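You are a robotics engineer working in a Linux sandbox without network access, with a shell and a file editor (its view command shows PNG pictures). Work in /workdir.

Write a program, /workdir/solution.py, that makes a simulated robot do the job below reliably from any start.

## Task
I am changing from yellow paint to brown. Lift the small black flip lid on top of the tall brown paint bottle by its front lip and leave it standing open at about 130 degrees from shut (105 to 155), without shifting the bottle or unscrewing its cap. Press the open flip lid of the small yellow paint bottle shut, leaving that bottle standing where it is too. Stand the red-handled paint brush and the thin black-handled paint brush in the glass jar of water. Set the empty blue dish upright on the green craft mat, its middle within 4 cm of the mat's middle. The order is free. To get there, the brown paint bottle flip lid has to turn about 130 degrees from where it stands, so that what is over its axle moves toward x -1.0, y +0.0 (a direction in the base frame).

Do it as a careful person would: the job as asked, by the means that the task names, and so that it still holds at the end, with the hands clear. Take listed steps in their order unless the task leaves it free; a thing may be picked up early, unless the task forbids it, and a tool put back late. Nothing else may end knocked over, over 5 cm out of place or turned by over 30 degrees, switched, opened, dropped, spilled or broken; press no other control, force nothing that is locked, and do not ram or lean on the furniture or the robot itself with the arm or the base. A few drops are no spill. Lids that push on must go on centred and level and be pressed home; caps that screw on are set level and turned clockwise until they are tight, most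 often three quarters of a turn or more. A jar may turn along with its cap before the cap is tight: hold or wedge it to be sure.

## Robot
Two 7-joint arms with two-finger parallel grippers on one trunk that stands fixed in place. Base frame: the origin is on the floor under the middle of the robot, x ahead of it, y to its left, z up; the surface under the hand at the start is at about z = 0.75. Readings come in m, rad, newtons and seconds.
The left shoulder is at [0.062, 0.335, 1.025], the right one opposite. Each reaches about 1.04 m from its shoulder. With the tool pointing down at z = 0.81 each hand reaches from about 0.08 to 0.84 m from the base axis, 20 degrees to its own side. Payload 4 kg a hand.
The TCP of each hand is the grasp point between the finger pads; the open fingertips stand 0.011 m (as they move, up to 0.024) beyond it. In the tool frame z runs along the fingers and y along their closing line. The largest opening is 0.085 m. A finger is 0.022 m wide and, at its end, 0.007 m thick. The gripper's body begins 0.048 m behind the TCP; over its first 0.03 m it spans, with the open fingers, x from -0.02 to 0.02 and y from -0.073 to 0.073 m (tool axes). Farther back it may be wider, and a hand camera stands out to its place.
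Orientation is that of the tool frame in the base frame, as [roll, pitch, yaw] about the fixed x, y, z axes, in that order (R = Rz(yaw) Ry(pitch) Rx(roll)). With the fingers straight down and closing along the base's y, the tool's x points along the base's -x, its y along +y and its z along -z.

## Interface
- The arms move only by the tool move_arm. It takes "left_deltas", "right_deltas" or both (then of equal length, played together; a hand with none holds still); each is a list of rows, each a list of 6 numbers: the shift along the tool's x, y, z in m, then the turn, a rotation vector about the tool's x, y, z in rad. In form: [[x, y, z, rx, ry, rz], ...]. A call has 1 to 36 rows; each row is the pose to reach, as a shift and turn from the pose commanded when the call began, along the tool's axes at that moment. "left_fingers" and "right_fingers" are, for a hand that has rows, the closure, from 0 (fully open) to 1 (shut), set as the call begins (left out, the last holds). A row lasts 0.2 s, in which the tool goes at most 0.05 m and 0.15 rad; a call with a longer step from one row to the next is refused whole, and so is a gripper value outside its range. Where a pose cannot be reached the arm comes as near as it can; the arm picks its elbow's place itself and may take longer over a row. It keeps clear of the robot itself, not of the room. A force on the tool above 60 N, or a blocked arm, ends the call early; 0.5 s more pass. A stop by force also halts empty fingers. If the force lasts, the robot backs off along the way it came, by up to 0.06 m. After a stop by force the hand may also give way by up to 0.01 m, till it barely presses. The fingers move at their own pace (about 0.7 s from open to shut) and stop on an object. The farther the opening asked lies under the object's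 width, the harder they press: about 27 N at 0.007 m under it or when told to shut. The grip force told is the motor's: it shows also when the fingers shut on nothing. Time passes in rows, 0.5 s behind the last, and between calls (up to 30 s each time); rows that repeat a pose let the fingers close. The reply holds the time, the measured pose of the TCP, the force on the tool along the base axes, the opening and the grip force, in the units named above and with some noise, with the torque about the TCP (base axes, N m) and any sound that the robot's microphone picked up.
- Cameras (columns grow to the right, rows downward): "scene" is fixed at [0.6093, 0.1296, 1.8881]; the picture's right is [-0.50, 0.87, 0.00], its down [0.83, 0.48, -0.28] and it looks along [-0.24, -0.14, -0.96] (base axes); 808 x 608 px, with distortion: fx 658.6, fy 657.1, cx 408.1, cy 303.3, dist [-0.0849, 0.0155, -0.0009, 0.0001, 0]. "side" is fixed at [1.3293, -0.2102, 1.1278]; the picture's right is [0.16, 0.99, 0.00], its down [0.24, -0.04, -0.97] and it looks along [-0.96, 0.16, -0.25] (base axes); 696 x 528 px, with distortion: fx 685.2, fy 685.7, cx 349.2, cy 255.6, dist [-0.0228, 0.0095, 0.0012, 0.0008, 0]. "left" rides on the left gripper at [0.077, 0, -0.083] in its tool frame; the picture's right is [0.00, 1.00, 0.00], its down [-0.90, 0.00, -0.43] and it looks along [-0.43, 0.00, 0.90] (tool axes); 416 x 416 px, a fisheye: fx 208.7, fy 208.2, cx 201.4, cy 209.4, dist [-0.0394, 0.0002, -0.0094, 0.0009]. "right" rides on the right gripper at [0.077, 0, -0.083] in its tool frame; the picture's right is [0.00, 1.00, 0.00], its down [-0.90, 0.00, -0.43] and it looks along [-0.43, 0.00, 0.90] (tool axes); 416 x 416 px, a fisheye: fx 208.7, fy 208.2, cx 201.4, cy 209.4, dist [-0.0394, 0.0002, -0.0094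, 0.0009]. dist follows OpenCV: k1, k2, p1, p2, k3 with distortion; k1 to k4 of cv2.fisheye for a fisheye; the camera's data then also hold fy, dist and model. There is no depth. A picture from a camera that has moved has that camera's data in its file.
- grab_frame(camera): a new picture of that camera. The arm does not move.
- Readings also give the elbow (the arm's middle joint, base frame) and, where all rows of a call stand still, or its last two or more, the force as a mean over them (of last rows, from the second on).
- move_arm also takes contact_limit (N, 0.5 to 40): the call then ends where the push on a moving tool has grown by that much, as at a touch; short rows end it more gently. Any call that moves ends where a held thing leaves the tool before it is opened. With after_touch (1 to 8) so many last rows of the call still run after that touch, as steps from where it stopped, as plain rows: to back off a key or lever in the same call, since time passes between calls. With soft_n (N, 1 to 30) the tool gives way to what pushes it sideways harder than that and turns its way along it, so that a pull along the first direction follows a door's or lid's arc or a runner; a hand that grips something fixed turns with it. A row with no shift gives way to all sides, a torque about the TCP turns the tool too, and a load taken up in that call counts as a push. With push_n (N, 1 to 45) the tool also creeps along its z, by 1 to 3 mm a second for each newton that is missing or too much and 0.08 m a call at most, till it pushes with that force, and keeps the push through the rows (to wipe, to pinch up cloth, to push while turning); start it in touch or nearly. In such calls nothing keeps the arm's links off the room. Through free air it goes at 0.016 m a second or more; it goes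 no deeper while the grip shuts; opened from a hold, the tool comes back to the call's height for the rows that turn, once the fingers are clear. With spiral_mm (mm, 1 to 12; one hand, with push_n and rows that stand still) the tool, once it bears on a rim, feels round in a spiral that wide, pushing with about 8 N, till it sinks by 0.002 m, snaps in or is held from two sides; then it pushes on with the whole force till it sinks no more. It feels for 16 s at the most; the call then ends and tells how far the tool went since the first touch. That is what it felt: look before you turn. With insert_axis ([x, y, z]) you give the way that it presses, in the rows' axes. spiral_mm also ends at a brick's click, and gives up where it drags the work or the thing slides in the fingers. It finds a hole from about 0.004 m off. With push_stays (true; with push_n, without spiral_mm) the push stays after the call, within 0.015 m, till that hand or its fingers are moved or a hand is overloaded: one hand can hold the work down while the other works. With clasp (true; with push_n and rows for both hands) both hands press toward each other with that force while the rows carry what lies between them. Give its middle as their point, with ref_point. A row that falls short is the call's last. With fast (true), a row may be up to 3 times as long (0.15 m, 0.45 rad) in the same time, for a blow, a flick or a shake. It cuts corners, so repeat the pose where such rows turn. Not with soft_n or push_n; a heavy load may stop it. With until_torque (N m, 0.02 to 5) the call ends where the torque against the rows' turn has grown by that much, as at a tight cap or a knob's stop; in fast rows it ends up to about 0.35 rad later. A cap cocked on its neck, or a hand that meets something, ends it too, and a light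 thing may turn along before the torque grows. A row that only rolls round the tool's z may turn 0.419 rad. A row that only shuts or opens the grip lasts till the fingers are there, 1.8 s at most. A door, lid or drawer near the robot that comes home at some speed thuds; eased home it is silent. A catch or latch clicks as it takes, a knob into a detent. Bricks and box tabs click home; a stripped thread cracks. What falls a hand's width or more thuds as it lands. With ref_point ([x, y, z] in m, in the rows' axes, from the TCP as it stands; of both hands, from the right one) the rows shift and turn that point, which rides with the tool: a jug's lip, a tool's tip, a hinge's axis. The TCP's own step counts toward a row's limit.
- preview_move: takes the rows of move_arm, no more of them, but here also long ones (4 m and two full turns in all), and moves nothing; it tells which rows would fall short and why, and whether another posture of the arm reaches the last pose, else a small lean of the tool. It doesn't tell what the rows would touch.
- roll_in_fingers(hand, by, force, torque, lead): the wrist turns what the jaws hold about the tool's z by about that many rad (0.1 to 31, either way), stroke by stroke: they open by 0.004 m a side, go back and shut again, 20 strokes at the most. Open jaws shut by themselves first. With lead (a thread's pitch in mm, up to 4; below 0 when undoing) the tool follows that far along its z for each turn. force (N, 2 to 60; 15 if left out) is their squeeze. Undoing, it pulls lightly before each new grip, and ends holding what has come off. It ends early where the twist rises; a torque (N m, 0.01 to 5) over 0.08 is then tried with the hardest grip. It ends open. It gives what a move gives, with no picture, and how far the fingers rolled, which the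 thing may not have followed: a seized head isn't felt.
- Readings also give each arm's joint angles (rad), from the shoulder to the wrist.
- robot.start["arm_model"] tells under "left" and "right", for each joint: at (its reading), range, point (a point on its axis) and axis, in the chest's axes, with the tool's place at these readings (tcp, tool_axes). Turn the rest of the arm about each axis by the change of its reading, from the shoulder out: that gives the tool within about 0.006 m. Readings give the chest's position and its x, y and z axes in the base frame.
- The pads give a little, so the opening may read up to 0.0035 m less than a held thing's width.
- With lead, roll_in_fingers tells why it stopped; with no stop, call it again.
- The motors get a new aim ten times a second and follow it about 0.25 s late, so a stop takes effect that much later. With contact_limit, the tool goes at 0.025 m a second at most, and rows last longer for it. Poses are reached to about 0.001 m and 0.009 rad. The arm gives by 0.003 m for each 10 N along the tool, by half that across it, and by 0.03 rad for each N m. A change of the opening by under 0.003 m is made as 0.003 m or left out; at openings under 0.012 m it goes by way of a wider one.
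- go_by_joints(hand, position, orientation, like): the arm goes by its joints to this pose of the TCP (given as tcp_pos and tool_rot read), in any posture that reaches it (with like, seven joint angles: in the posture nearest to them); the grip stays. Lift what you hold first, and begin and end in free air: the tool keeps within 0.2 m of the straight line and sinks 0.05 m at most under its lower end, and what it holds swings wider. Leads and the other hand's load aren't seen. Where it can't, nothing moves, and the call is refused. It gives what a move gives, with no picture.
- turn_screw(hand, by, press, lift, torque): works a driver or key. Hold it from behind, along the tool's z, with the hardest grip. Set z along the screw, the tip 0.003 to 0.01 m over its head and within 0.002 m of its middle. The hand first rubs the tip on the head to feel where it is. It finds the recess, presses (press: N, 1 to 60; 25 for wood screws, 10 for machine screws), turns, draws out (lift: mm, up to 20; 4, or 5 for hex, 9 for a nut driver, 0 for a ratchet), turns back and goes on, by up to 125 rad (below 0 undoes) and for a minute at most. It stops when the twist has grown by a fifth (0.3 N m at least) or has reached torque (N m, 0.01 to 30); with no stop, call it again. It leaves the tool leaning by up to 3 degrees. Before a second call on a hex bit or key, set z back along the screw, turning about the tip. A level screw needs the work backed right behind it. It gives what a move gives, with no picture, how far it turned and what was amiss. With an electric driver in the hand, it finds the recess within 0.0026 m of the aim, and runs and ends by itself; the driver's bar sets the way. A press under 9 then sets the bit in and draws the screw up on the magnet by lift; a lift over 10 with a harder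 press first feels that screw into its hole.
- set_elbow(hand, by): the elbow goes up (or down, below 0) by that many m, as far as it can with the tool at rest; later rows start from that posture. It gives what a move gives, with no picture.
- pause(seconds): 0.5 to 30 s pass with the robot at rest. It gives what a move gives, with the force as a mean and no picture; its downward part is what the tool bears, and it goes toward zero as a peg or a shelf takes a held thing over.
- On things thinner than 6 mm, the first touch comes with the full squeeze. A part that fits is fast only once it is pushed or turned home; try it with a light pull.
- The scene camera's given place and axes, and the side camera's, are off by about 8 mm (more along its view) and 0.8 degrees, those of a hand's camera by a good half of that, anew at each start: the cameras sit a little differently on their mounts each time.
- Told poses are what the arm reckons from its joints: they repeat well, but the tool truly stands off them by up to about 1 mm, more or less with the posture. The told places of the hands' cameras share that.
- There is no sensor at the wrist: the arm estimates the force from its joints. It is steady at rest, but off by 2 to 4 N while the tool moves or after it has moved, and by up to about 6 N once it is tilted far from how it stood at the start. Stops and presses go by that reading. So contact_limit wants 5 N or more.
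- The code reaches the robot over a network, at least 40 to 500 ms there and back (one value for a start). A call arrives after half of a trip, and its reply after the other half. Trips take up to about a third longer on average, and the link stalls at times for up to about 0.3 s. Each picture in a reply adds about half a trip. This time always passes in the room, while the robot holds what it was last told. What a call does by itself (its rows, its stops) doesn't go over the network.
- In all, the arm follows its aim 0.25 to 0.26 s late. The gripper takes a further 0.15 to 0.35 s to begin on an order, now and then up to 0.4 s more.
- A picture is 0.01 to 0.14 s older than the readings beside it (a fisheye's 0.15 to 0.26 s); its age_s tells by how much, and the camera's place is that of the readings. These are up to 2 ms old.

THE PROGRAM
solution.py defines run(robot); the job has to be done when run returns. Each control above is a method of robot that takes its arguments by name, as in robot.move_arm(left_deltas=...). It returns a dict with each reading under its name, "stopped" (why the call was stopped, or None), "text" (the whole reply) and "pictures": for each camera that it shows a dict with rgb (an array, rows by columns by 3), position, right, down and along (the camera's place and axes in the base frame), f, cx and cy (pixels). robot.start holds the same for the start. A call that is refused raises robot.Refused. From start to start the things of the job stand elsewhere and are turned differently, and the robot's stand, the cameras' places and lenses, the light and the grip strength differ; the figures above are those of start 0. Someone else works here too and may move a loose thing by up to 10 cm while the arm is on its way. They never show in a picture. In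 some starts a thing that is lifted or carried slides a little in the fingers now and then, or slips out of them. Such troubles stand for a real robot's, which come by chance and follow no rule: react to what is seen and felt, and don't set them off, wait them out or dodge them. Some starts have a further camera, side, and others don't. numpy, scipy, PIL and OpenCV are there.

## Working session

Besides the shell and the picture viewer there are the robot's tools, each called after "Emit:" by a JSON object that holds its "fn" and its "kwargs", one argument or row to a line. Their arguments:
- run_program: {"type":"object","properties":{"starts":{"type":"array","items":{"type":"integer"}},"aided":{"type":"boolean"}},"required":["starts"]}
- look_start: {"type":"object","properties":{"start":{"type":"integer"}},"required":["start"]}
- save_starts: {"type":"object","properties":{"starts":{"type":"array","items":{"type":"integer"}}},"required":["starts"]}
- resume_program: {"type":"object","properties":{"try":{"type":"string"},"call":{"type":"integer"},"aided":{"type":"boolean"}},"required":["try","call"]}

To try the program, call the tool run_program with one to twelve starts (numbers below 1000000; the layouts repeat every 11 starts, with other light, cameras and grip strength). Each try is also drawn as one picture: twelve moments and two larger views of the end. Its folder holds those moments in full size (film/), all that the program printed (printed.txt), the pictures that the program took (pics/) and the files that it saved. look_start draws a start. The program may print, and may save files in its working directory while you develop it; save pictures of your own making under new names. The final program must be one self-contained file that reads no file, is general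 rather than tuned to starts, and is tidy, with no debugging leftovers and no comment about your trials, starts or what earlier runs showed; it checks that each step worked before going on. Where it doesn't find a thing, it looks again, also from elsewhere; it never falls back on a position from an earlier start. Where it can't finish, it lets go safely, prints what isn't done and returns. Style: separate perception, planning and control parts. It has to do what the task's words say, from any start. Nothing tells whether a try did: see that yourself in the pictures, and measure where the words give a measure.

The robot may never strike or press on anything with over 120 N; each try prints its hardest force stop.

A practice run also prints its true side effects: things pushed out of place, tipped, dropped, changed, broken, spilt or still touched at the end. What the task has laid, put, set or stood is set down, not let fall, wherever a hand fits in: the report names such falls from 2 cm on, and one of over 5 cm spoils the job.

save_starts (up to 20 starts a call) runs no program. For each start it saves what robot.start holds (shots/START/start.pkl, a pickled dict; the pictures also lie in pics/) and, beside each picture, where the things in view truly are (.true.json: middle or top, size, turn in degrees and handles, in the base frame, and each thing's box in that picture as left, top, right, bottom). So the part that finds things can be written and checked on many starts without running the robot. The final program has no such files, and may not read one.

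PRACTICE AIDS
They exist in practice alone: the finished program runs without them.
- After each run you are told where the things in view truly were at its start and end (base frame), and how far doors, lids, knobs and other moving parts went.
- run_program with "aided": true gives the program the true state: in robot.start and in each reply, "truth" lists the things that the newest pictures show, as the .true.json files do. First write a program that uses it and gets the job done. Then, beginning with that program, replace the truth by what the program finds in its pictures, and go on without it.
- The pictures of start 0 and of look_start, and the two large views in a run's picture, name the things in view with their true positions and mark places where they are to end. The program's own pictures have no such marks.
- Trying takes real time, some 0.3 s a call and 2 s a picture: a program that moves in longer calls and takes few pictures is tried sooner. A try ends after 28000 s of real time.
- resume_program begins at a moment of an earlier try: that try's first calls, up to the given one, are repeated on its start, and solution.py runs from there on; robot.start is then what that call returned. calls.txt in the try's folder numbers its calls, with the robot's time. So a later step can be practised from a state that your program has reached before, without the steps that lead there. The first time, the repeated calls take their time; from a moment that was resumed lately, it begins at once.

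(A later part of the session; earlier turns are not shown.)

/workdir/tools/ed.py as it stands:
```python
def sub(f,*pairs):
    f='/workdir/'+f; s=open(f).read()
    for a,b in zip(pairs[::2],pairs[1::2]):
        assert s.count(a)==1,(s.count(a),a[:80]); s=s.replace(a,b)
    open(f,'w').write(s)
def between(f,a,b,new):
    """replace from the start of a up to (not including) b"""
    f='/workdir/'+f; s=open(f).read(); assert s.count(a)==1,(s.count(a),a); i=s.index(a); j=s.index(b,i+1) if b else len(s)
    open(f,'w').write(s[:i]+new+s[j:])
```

```bash
cd /workdir && ls src tools && awk 'length>120{print FILENAME": "FNR": "length}' src/*.py; grep -n "def open_brown" -A110 src/e_job.py
```

```text
src:
a_geometry.py
b_view.py
b_wfind.py
b_xbrush.py
c_kin.py
c_plan.py
d_control.py
e_job.py

tools:
build.sh
cam.py
debug.py
dev.py
dv.py
ed.py
exp.sh
exp_lift.py
exp_slide.py
kin.py
lg.sh
lib.py
mont.py
only_brown.py
only_dish.py
only_lids.py
show.py
truth.py
src/e_job.py: 159: 121
158:    def open_brown(self):
159-        """The finger comes in between the cap's edge and the lip: higher after a snag, lower and deeper after a miss."""
160-        name = "brown bottle"
161-        bottle, misses = self.scene.things[name], self.lifts - self.snags
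162-        if bottle.swing > rad(130):
163-            return self.shut_lid(name)
164-        shut, bite = bottle.swing < rad(8), 0.0017 if bottle.swing < rad(30) else -0.002
165-        if shut:
166-            # Lip and hinge look much alike when shut: the side that the task tells is tried first.
167-            if (heading(bottle.front) @ TOLD_OPENING > 0.7) == (self.lifts % 5 < 3):
168-                self.lid_swing(name, [bottle.front + np.pi])
169-            bottle, bite = self.scene.things[name], bite + 0.0012 * min(misses, 2)
170-        way = self.plan(lifting_ways(bottle, bite, 0.0004 + 0.0017 * np.clip(self.snags - misses, -2, 2)), name)
171-        toward = bearing(-way.poses[0][:3, 2]) - SIDE[way.hand] * rad(HOLD_OFF)
172-        with self.steadied(name, way, toward, opening=FULL_OPENING) as (arm, holder):
173-            arm.move(way["approach"][1:], 0.005, guard=10)
174-            try:
175-                holder.bear(20)
176-                arm.move(way["touch"], 0.002, guard=18)
177-                self.lifts += shut
178-                if shut and arm.pry(0.008, most=12) < 2:
179-                    raise Fault("the finger missed the lip")
180-                arm.move(way["lift"], 0.002, guard=18)
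181-                arm.move(way["swing"], 0.002, guard=12)
182-            except Fault as fault:
183-                self.snags += isinstance(fault, Snagged)
184-                arm.lean(heading(bottle.front) * 0.025)
185-                raise
186-            arm.move(way["leave"], 0.01)
187-
188-    # ---- the dish
189-
190-    def dish_is_on_mat(self):
191-        self.find("mat")
192-        self.find("dish")
193-        dish, mat = self.scene.things["dish"], self.scene.things["mat"]
194-        return dish.tilt == 0 and apart(dish.foot, mat.foot) < 0.025
195-
196-    def move_dish(self):
197-        dish, mat = self.scene.things["dish"], self.scene.things["mat"]
198-        way = self.plan(dish_ways(dish, mat.foot + UP * Mat.HEIGHT), "dish")
199-        self.park(OTHER[way.hand])
200-        arm = self.begin(way)
201-        grasp = way["approach"][-1]
202-        arm.move([backed(grasp, 0.03)], 0.005, guard=7)
203-        if not dish.shows_in(self.look(arm)):
204-            raise Fault("the dish has moved")
205-        arm.move([grasp], 0.005, guard=7)
206-        arm.take(2 * Dish.FOOT_RADIUS + 0.003, 2 * Dish.radius + 0.004)
207-        place = way["lower"][-1]
208-        self.carry("dish", arm, way["lift"][1:] + way["carry"][1:] + [shifted(place, UP * 0.025)])
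209-        if not arm.touch_down(place, 0.008):
210-            raise Fault("the dish met no mat")
211-        arm.release(FULL_OPENING)
212-        self.scene.things["dish"] = Dish(mat.foot)
213-
214-    def carry(self, name, arm, poses, step=0.025):
215-        """Moves with a thing in the hand; if it slips out, it is looked for under the hand."""
216-        try:
217-            arm.move(poses, step)
218-        finally:
219-            if not arm.trail:
220-                thing = self.scene.things[name]
221-                self.scene.things[name] = thing.shifted(at_height(arm.pose[:3, 3] - thing.foot, 0))
222-
223-    # ---- the brushes
224-
225-    def is_standing(self, name):
226-        views = self.find("jar")
227-        brush = find_standing(BRUSHES[name], views, self.scene.things["jar"])
228-        if brush:
229-            self.scene.things[name] = brush
230-        return brush is not None
231-
232-    def stand_brush(self, name):
233-        views, brush = self.find(name), self.scene.things[name]
234-        pinch = best_pinch(brush, HANDLE, finger_room(brush, views, HANDLE))
235-        if pinch.slack < 0.0035 + 0.002 * self.missed_pinches:
236-            at_neck = best_pinch(brush, NECK, finger_room(brush, views, NECK))
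237-            if at_neck.slack > pinch.slack:
238-                return self.lay_clear(name, at_neck)
239-        jar = self.scene.things["jar"]
240-        way = self.plan(standing_ways(brush, pinch, jar, self.kinematics), name)
241-        arm, held = self.take_brush(name, way)
242-        carry_on = partial(self.carry_brush, name, partial(sits_as_taken, held, self.look(arm)))
243-        seen = find_jar([carry_on(way["lift"] + way["carry"][1:])], self.table, jar.foot, 0.12)
244-        if seen and apart(seen.foot, jar.foot) > 0.008:
245-            raise Fault("the jar has moved")
246-        carry_on(way["swing"][1:])
247-        as_held = brush_frame(pinched(brush, way.pinch), UP) @ np.linalg.inv(brush_frame(held, UP))
248-        over, entry, end = (T @ as_held for T in way["lower"])
249-        arm.move([over, entry], 0.004, guard=6)
250-        arm.touch_down(end, 0.01, slack=0.01, step=0.004)
251-        if arm.pose[2, 3] > end[2, 3] + 0.02:
252-            raise Fault("the brush met something on its way into the jar")
253-        arm.release(RELEASE)
254-
255-    def carry_brush(self, name, sits_right, poses):
256-        """Carries a brush on and returns the view from there; one that has turned in the fingers is laid back."""
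257-        way, arm = self.way, self.arms[self.way.hand]
258-        self.carry(name, arm, poses)
259-        view = self.look(arm)
260-        if not sits_right(view):
261-            down = self.plan(returning_ways(way.hand, arm.trail[0], way.pinch, arm.kinematics), name)
262-            arm.trail[1:] = down.poses[::-1] + way["carry"]
263-            raise Fault("the brush has turned in the fingers")
264-        return view
265-
266-    def take_brush(self, name, way):
267-        """Takes a lying brush; returns the arm and the brush in the tool's frame."""
268-        self.park(OTHER[way.hand])
```

```bash
cd /workdir && cat tools/build.sh; cat /tmp/x_b.py; cat /tmp/t11.py; wc -l src/*.py
```

```text
#!/bin/bash
cd /workdir
python3 - "$@" <<'P'
import glob,sys
parts=[open(f).read().strip('\n') for f in sorted(glob.glob('src/[a-e]_*.py'))]
s='\n\n\n'.join(parts)+'\n'
if len(sys.argv)>1: s+=open('tools/debug.py').read()+''.join(open(f).read() for f in sys.argv[2:])
open('solution.py','w').write(s); compile(s,'solution.py','exec'); print(s.count('\n'),'lines')
P

ATTEMPTS, ROUNDS = 3, 1
for _n in BRUSHES: del FINDERS[_n]
_init = Job.__init__
def _i(self, robot):
    _init(self, robot); self.steps = {k: v for k, v in self.steps.items() if 'brown' in k}
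Job.__init__ = _i
import glob,re,numpy as np,sys
for f in sorted(sum((glob.glob(f'/workdir/runs/{r}*/log.txt') for r in sys.argv[1:]),[])):
    cur=[];hist=[]
    for l in open(f):
        m=re.match(r'(\d+) t\d+ (\w) move (\S*) \[([^\]]*)\] F\[([^\]]*)\]',l)
        if 'lid_swing brown' in l: last=l
        if not m: continue
        F=np.array(m.group(5).split(),float); p=np.array(m.group(4).split(),float)
        if 'pry' in m.group(3):
            if not cur: h=[x for x in hist if x[0]==m.group(2)]; free,touch=h[-2:]; hand=m.group(2)
            cur.append((p,F))
        else:
            if cur:
                print(f.split('/')[3][4:],hand,'x%.2f'%touch[1][0],'fr',re.search(r'front (\S+)',last).group(1),'z0 %.1f'%(free[1][2]*1000-900),'dx %.1f'%((touch[1][0]-free[1][0])*1000),' '.join('%.1f:%.0f/%.0f'%(p[2]*1000-900,free[2][2]-F[2],F[0]-free[2][0]) for p,F in [touch[1:]]+cur[:14])); cur=[]
            hist.append((m.group(2),p,F))
  129 src/a_geometry.py
  276 src/b_view.py
  299 src/b_wfind.py
  222 src/b_xbrush.py
   92 src/c_kin.py
  324 src/c_plan.py
  213 src/d_control.py
  344 src/e_job.py
 1899 total
```

```bash
cd /workdir && python3 - <<'P'
import sys; sys.path.insert(0,'tools')
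from ed import sub
sub('src/e_job.py','"""The finger comes in between the cap\'s edge and the lip: higher after a snag, lower and deeper after a miss."""','"""The finger comes in between the cap\'s edge and the lip: higher after a snag, lower after a miss."""')
P
tools/build.sh debug /tmp/x_b.py; cat src/e_job.py | sed -n 1,157p; sed -n 266,344p src/e_job.py
```

```text
1977 lines
# ======================================================================================
# The job
# ======================================================================================

TABLE = 0.75
ATTEMPTS = 6
ROUNDS = 4
PATIENCE = 3000
HOLD_OFF = 20
ANY_FRONT = rad(np.arange(0, 360, 15))
TOLD_OPENING = np.array([-1.0, 0.0, 0.0])


class Job:
    """Each step has a check, which looks, and an action, which is tried till the check holds."""

    def __init__(self, robot):
        self.readings = dict(robot.start)
        self.arms = {hand: Arm(robot, hand, self.readings) for hand in SIDE}
        self.kinematics = {hand: arm.kinematics for hand, arm in self.arms.items()}
        self.scene = None
        self.recent = {}
        self.way, self.failed = None, []
        self.lifts = self.snags = self.missed_pinches = 0
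        self.steps = {
            "shut the yellow bottle's lid": (self.yellow_is_shut, partial(self.shut_lid, "yellow bottle")),
            "set the dish on the mat": (self.dish_is_on_mat, self.move_dish),
            "open the brown bottle's lid": (self.brown_is_open, self.open_brown),
            **{f"stand the {name} in the jar": (partial(self.is_standing, name), partial(self.stand_brush, name))
               for name in ("red brush", "black brush")},
        }

    @property
    def table(self):
        return self.scene.table if self.scene else TABLE

    # ---- getting about and looking

    def park(self, hand):
        if not self.arms[hand].is_at(parked(hand, self.table), 0.02):
            self.arms[hand].travel([parked(hand, self.table)], self.table)

    def withdraw(self):
        for arm in self.arms.values():
            arm.withdraw(self.table)

    def look(self, arm):
        view = arm.look()
        if self.scene:
            self.scene.mosaic.match(view)
        return view

    def look_from(self, hand, poses):
        """Views from those of the poses that the arm can get to."""
        arm, views = self.arms[hand], []
        self.park(OTHER[hand])
        if arm.read("grip_width") < FULL_OPENING - 0.003:
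            arm.grip(FULL_OPENING)
        for T in map(arm.kinematics.spanned, poses):
            with noted("Taking a view"):
                if views and angle_between(T, arm.pose) < 0.1:
                    arm.move([T])
                else:
                    arm.travel([T], self.table)
                views.append(self.look(arm))
        if len(views) < 2:
            raise Fault("the camera can't get there")
        return views

    def survey(self, aside=(0, 0, 0)):
        return [view for hand in SIDE for view in self.look_from(hand, survey_poses(hand, self.table, aside))]

    def find(self, name, near=None):
        """Looks closely where a thing was, then all over the table; keeps what it finds and returns the close views."""
        things, finder = self.scene.things, FINDERS[name]
        if name in self.recent:
            return self.recent[name]
        near = things[name].foot if near is None and things[name] else near
        searches = [(0.03, 0.03, 0), (-0.02, -0.02, -0.03)]
        for _ in range(5):
            thing = None
            if near is not None:
                height = self.table + (0.34 if name in ("jar", "mat") else 0.295)
                views = self.look_from(nearer_hand(near), close_poses(nearer_hand(near), near, height))
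                thing = finder(views, self.table, near, 0.2)
                if thing and apart(thing.foot, near) < 0.04:
                    things[name], self.recent[name] = thing, views
                    return views
            if thing is None and not searches:
                break
            thing = thing or finder(self.survey(searches.pop(0)), self.table, *WORKSPACE)
            near = thing.foot if thing else None
        raise Lost(f"the {name} isn't found")

    def plan(self, ways, without, beside=None):
        surfaces = np.vstack([self.scene.surfaces(without)] + ([beside.surfaces()] if beside else []))
        way = choose(ways, surfaces, self.table, self.kinematics, self.failed)
        if way is None:
            raise Fault(f"there is no clear way to handle the {without}")
        return way

    def begin(self, way, opening=FULL_OPENING):
        """Takes the way's hand to its first pose and returns the arm."""
        arm, self.way = self.arms[way.hand], way
        if abs(arm.read("grip_width") - opening) > 0.003:
            arm.grip(opening)
        arm.travel(way.poses, self.table)
        return arm

    # ---- the lids

    def lid_swing(self, name, fronts):
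        views = self.find(name)
        bottle = fit_lid(self.scene.things[name], views, fronts)
        if bottle is None:
            raise Fault(f"the {name}'s lid doesn't show plainly")
        self.scene.things[name] = bottle
        return np.degrees(bottle.swing)

    @contextmanager
    def steadied(self, name, way, toward, opening):
        """Brings both hands to a bottle and yields the way's arm and the other, which holds the bottle meanwhile."""
        bottle = self.scene.things[name]
        width = 2 * bottle.radius
        steadying = self.plan(holding_ways(bottle, OTHER[way.hand], toward), name, beside=way)
        self.park(way.hand)
        holder, worker = self.begin(steadying, width + BERTH), self.begin(way, opening)
        outlines = Outlines([self.look(holder), self.look(worker)], bottle.foot + UP * bottle.cap_top, 0.045, blackness)
        if outlines.crops and outlines.shares(bottle.top()[:1]).max() < 0.45:
            raise Fault(f"the {name} has moved")
        self.way = steadying
        holder.move(steadying["approach"][1:], 0.005, guard=8)
        holder.take(width - 0.006, width + 0.004)
        self.way = None
        try:
            yield worker, holder
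        finally:
            worker.withdraw(self.table)
            holder.bear(6)
        holder.release(width + BERTH)

    def yellow_is_shut(self):
        return self.lid_swing("yellow bottle", ANY_FRONT) < 8

    def shut_lid(self, name):
        way = self.plan(shutting_ways(self.scene.things[name]), name)
        with self.steadied(name, way, bearing(way.poses[0][:3, 0]), opening=0) as (arm, holder):
            holder.bear(4)
            arm.move(way["approach"][1:], 0.005, guard=8)
            arm.feel(way["sweep"], 12, 0.003)
            for force in (8, 16):
                if "click" not in arm.readings["text"]:
                    arm.feel(way["press"], force, 0.001)

    def brown_is_open(self):
        return 112 < self.lid_swing("brown bottle", ANY_FRONT) < 148

    def take_brush(self, name, way):
        """Takes a lying brush; returns the arm and the brush in the tool's frame."""
        self.park(OTHER[way.hand])
        arm = self.begin(way)
        view = self.look(arm)
        brush = fit_brush(self.scene.things[name], [view])
        if brush_score(brush, [view], 0, brush.length, share=0.4) < 0.35:
            raise Fault(f"the {name} has moved")
        places = np.array([way.pinch.along])
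        pinch = replace(best_pinch(brush, places, finger_room(brush, [view], places)), side=way.pinch.side)
        grasp = pinch_pose(brush, pinch, arm.kinematics)
        arm.grip(pinch.opening)
        arm.move([backed(grasp, 0.025)], 0.015)
        arm.touch_down(grasp, 0.02, slack=0.002)
        held = brush.moved(np.linalg.inv(arm.pose))
        if held.at(pinch.along)[2] > fingertip(pinch.opening) - 0.0015:
            self.missed_pinches += 1
            raise Fault("a finger came down on something")
        arm.take(0.002, 0.013)
        return arm, replace(held, tip=held.tip * [1, 0, 1], axis=unit(held.axis * [1, 0, 1]))

    def lay_clear(self, name, pinch):
        """Takes a brush whose handle is hemmed in by its neck, and lays it where the handle is free."""
        way = self.plan(laying_ways(self.scene.things[name], pinch, self.scene, self.kinematics), name)
        arm, held = self.take_brush(name, way)
        place = shifted(way["lower"][-1], -UP * 0.01)
        self.carry(name, arm, way["lift"] + way["carry"][1:] + [shifted(place, UP * 0.022)])
        if not arm.touch_down(place, 0.008):
            raise Fault("the brush met no table")
        self.scene.things[name] = held.moved(arm.pose)
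        arm.release(0.016)

    # ---- the whole

    def complete(self, step):
        """Tries a step till its check holds; returns how many tries that took, or None if it never held."""
        check, act = self.steps[step]
        self.failed, self.missed_pinches = [], 0
        for attempt in range(ATTEMPTS + 1):
            self.way = None
            try:
                if check():
                    return attempt
                if attempt == ATTEMPTS or self.readings["time"] > PATIENCE:
                    return None
                act()
            except Fault as fault:
                print(f"Trying to {step}: {fault}")
                if isinstance(fault, Lost):
                    return None
                if self.way:
                    self.failed.append((self.way, 1.0 if isinstance(fault, OutOfReach) else 0.01))
            self.recent = {}
            self.withdraw()
        return None

    def run(self):
        """Goes through the steps, and again till a round finds nothing to do; returns those not done."""
        tries, given_up = dict.fromkeys(self.steps), []
        try:
            self.scene = Scene(self.survey(), self.table)
            for _ in range(ROUNDS):
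                steps = [step for step in self.steps if given_up.count(step) < 2]
                for step in steps:
                    tries[step] = self.complete(step)
                given_up += [step for step in steps if tries[step] is None]
                if all(tries[step] == 0 for step in steps):
                    break
            for hand in SIDE:
                self.park(hand)
        except Exception as trouble:
            print(f"Stopped: {trouble!r}")
        self.withdraw()
        return [step for step, count in tries.items() if count is None]


def run(robot):
    undone = Job(robot).run()
    print("Not done: " + "; ".join(undone) if undone else "The job is done.")
```

```bash
cd /workdir && cat src/d_control.py; grep -n "def lifting_ways" -A50 src/c_plan.py
```

```text
# ======================================================================================
# Control
# ======================================================================================


class Fault(Exception):
    """Something went other than planned; the step is to be looked at and tried again."""


class Lost(Fault):
    """A thing isn't to be seen anywhere."""


class OutOfReach(Fault):
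    """The arm can't follow the way."""


class Snagged(Fault):
    """A finger has caught on something that doesn't move."""


@contextmanager
def noted(doing):
    """A fault in this block is told and passed over."""
    try:
        yield
    except Fault as fault:
        print(f"{doing}: {fault}")


class Arm:
    """One arm with its hand and camera."""

    GIVE = 0.00055

    def __init__(self, robot, hand, readings):
        self.robot, self.hand, self.readings = robot, hand, readings
        self.kinematics, self.lens = Kinematics(robot.start, hand), Lens()
        self.trail = []
        self.opened, self.unloaded = FULL_OPENING, 0.0

    def read(self, name):
        return np.array(self.readings[f"{self.hand}_{name}"])

    @property
    def pose(self):
        return pose(self.read("tcp_pos"), Rotation.from_euler("xyz", self.read("tool_rot")).as_matrix())

    def call(self, name, **arguments):
        try:
            reply = getattr(self.robot, name)(**arguments)
        except self.robot.Refused as refusal:
            raise Fault(f"{name} was refused: {refusal}") from None
        self.readings.update(reply)
        return reply

    def rows(self, poses):
        """The poses as steps from the tool's; the turns run on past half a turn without a jump."""
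        rows, spin = [], np.zeros(3)
        for T in np.linalg.inv(self.pose) @ np.array(poses):
            short = turn_vector(T[:3, :3])
            options = np.array([short, short - 2 * np.pi * unit(short)])
            spin = options[norm(options - spin).argmin()]
            rows.append(np.r_[T[:3, 3], spin].tolist())
        return {f"{self.hand}_deltas": rows}

    def is_at(self, T, within=0.008):
        return norm(T[:3, 3] - self.pose[:3, 3]) < within and angle_between(self.pose, T) < 8 * within

    def play(self, poses, step, **options):
        """Goes through the poses; returns why it was stopped, if it was."""
        path = through([self.pose] + poses, step, min(6 * step, 0.12))
        for first in range(0, len(path), 24):
            part = path[first:first + 24]
            reply = self.call("move_arm", **self.rows(part), **options)
            stopped = reply["stopped"]
            if self.trail and stopped and "left the tool" in reply["text"]:
                self.trail = []
                raise Fault("what the hand held has slipped out")
            if self.trail:
                self.trail += [self.pose] if stopped else part
            if stopped:
                return stopped
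            if not self.is_at(part[-1]):
                raise OutOfReach("the arm fell short")
        return None

    def move(self, poses, step=0.03, guard=None):
        """A move on which nothing is to be met, or nothing harder than the guard in N."""
        stopped = self.play(poses, step, **({"contact_limit": guard} if guard else {}))
        if stopped:
            raise Fault(f"the hand was stopped: {stopped}")

    def feel(self, poses, force, step=0.002):
        """A slow move that ends at a touch; returns whether there was one."""
        return bool(self.play(poses, step, contact_limit=force))

    def touch_down(self, T, beyond, slack=0.003, step=0.002):
        """Feels its way to a pose where it should touch, and so far beyond; returns whether it touched.

        The force reads unsteadily in motion, so a touch well short of the pose has to be felt twice.
        """
        aim = shifted(T, unit(T[:3, 3] - self.pose[:3, 3]) * beyond)
        touched = self.feel([aim], 5, step)
        return self.feel([aim], 7, step) if touched and self.pose[2, 3] > T[2, 3] + slack else touched

    def lean(self, by):
        """Shifts the arm's aim; where something is in the way, the arm's give turns that into a push."""
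        count = 1 + int(norm(by) / 0.004)
        aims = [shifted(self.pose, by * (k + 1) / count) for k in range(count)]
        if self.call("move_arm", **self.rows(aims))["stopped"]:
            raise Fault("the hand was stopped")

    def bear(self, load):
        """Leans down or eases off, so that the hand pushes what it holds onto the table with about this many N."""
        self.lean(UP * self.GIVE * (self.read("force")[2] - self.unloaded - load))

    def pry(self, rise, most):
        """Pulls upward step by step till the hand has risen so far; returns the hardest pull in N."""
        height, rest, pulls = self.pose[2, 3], self.read("force")[2], [0]
        while self.pose[2, 3] < height + rise:
            if pulls[-1] > most or len(pulls) > 8:
                raise Snagged("what the hand pulls at doesn't give")
            self.lean(UP * 0.003)
            pulls.append(rest - self.read("force")[2])
        return max(pulls)

    def grip(self, opening):
        """Sets the fingers and returns the opening that they came to."""
        closure = float(np.clip(1 - opening / FULL_OPENING, 0, 1))
        self.call("move_arm", **self.rows([self.pose] * 2), **{f"{self.hand}_fingers": closure})
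        return float(self.read("grip_width"))

    def take(self, least, most):
        """Shuts the fingers on a thing of about this width."""
        self.opened = float(self.read("grip_width"))
        width = self.grip(least - 0.006)
        if not least < width < most:
            self.grip(self.opened)
            raise Fault(f"the fingers came to {width:.3f} m, which isn't the thing's width")
        self.trail, self.unloaded = [self.pose], self.read("force")[2]

    def release(self, opening):
        self.trail = []
        self.grip(opening)

    def look(self):
        self.call("pause", seconds=0.5)
        return View(self.call("grab_frame", camera=self.hand)["pictures"][self.hand], self.lens, self.pose[:3, 3])

    def reaches(self, poses):
        path = through([self.pose] + poses, 0.1, 0.4)
        path = [path[i] for i in np.unique(np.linspace(0, len(path) - 1, 36).round().astype(int))]
        return "fall short" not in self.call("preview_move", **self.rows(path))["text"]

    def rise(self, table):
        if not self.is_at(overhead(self.pose, table)):
            self.move([self.kinematics.above(self.pose, table)])

    def swing(self, T, joints, tries=4):
        with warnings.catch_warnings():
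            warnings.simplefilter("ignore")
            angles = Rotation.from_matrix(T[:3, :3]).as_euler("xyz")
        try:
            self.call("go_by_joints", hand=self.hand, position=T[:3, 3].tolist(), orientation=angles.tolist(),
                      like=joints.tolist())
        except Fault:
            if tries == 1:
                raise
            self.swing(T, joints, tries - 1)

    def travel(self, poses, table):
        """Goes over everything to the first of the poses, in a posture that suits them all."""
        above = self.kinematics.above(poses[0], table)
        posture = self.kinematics.posture([above] + poses, self.read("joint angles"))
        if posture is None:
            raise OutOfReach("no posture reaches there")
        self.rise(table)
        try:
            self.swing(above, posture[0])
        except Fault:
            self.swing(parked(self.hand, table), posture[0])
            self.swing(above, posture[0])
        if not self.is_at(above) or len(poses) > 1 and not self.reaches(poses):
            raise OutOfReach("the way is out of reach")
        if not self.is_at(poses[0]):
            self.move(poses[:1])

    def put_back(self):
        """Takes what the hand holds back the way it came, and lets go where it was taken."""
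        start, trail = self.trail[0], self.trail[1:]
        back = [T for T in reversed(trail) if norm(T[:3, 3] - start[:3, 3]) > 0.025]
        if back:
            self.move(back + [shifted(start, UP * 0.02)])
        if not self.is_at(start, 0.003):
            self.feel([shifted(start, -UP * 0.004)], 6)
        self.release(self.opened)

    def withdraw(self, table):
        """Lets go safely, backs off along the fingers and rises."""
        if self.trail:
            with noted("Putting back"):
                self.put_back()
        if self.trail:
            with noted("Setting down"):
                self.feel([shifted(self.pose, -UP * (self.pose[2, 3] - table))], 6, 0.005)
            with noted("Letting go"):
                self.release(self.opened)
        if not self.is_at(overhead(self.pose, table - 0.05)):
            with noted("Backing off"):
                self.move([backed(self.pose, 0.05)])
        with noted("Rising"):
            self.rise(table)
141:def lifting_ways(bottle, bite, height):
142-    """A level finger comes in under the lip, lifts it and follows the lid's edge, which keeps it off the spout.
143-
144-    The finger's upper edge is given ahead of the cap's middle, over its top, and backed along the finger.
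145-    """
146-    ahead, cap, spheres = heading(bottle.front), bottle.cap_radius, hand_spheres(FULL_OPENING)
147-    arc = [(x - bottle.hinge, z, 0) for x, z, _ in (cap + bottle.hinge) * heading(rad(np.linspace(28, 116, 15)))]
148-    edges = {
149-        "approach": [(cap + 0.012, height, 0.06), (cap + 0.012, height, 0), (cap + 0.006, height, 0)],
150-        "touch": [(cap - bite, height, 0)], "lift": [(cap - bite, 0.012, 0)] + arc[:8], "swing": arc[8:],
151-        "leave": [(0, 0.039, 0), (0, 0.05, 0.1)],
152-    }
153-    for cost, (hand, side) in by_cost(lambda hand, side: 0.005 * (side != SIDE[hand]), SIDE, (1, -1)):
154-        R = tool(bottle.front - side * np.pi / 2, np.pi / 2, side * np.pi / 2)
155-        edge = R.T @ (-ahead * 0.011 - UP * FULL_OPENING / 2) + [0, 0, fingertip(FULL_OPENING) - 0.009]
156-
157-        def placed(x, z, back):
158-            return backed(putting(edge, bottle.foot + ahead * x + UP * (bottle.cap_top + z), R), back)
159-
160-        legs = {name: Leg([placed(*point) for point in points], spheres, 0.005) for name, points in edges.items()}
161-        yield Way(hand, cost, legs)
162-
163-
164-def holding_ways(bottle, hand, toward):
165-    """A hand takes the bottle by its body, its fingers pointing about this way."""
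166-    spheres = hand_spheres(2 * bottle.radius + BERTH)
167-
168-    def price(off, tilt):
169-        return abs(off) / 60 + abs(tilt - rad(78)) / 30
170-
171-    for cost, (off, tilt) in by_cost(price, rad(np.arange(-90, 91, 3)), rad([78, 66, 86])):
172-        grasp = putting([0, 0, 0.005], bottle.foot + UP * (bottle.shoulder - 0.015), tool(toward + off, tilt, np.pi))
173-        yield Way(hand, cost, {"approach": Leg([backed(grasp, 0.08), grasp], spheres, 0.01)})
174-
175-
176-def dish_ways(dish, goal):
177-    """The fingers take the dish across its rim, right it if it is tipped, and carry it as low as is clear."""
178-    spheres, rim = hand_spheres(FULL_OPENING), dish.ring(Dish.HEIGHT - 0.001, 0, 1)[0]
179-    hold = at_height(rim, max(rim[2], goal[2] + 0.016))
180-    outline = np.vstack([dish.ring(height, Dish.radius - 0.005, 10) for height in (0.005, Dish.HEIGHT - 0.005)])
181-    azimuths = [dish.lean + np.pi] if 0 < dish.tilt < np.pi else rad(np.arange(0, 360, 15))
182-
183-    def price(hand, tilt, azimuth, roll, twist, rise):
184-        return max(tilt, dish.tilt - tilt) / 60 + abs(twist) / 100 + rise / 10
185-
186-    choices = by_cost(price, SIDE, rad([0, 15, 30, 40, 55, 70]), azimuths, (0, np.pi),
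187-                      rad([0, 45, -45, 90, -90, 180]), (0.06, 0.08, 0.1, 0.14, 0.2))
188-    for cost, (hand, tilt, azimuth, roll, twist, rise) in choices:
189-        grasp, R = pose(hold, tool(azimuth, tilt, roll)), tool(azimuth + twist, max(tilt - dish.tilt, rad(-55)), roll)
190-        corners = carry(np.linalg.inv(grasp), dish.solids()[0]) @ R.T
191-        place = pose(goal - at_height(corners.mean(0), corners[:, 2].min()), R)
```

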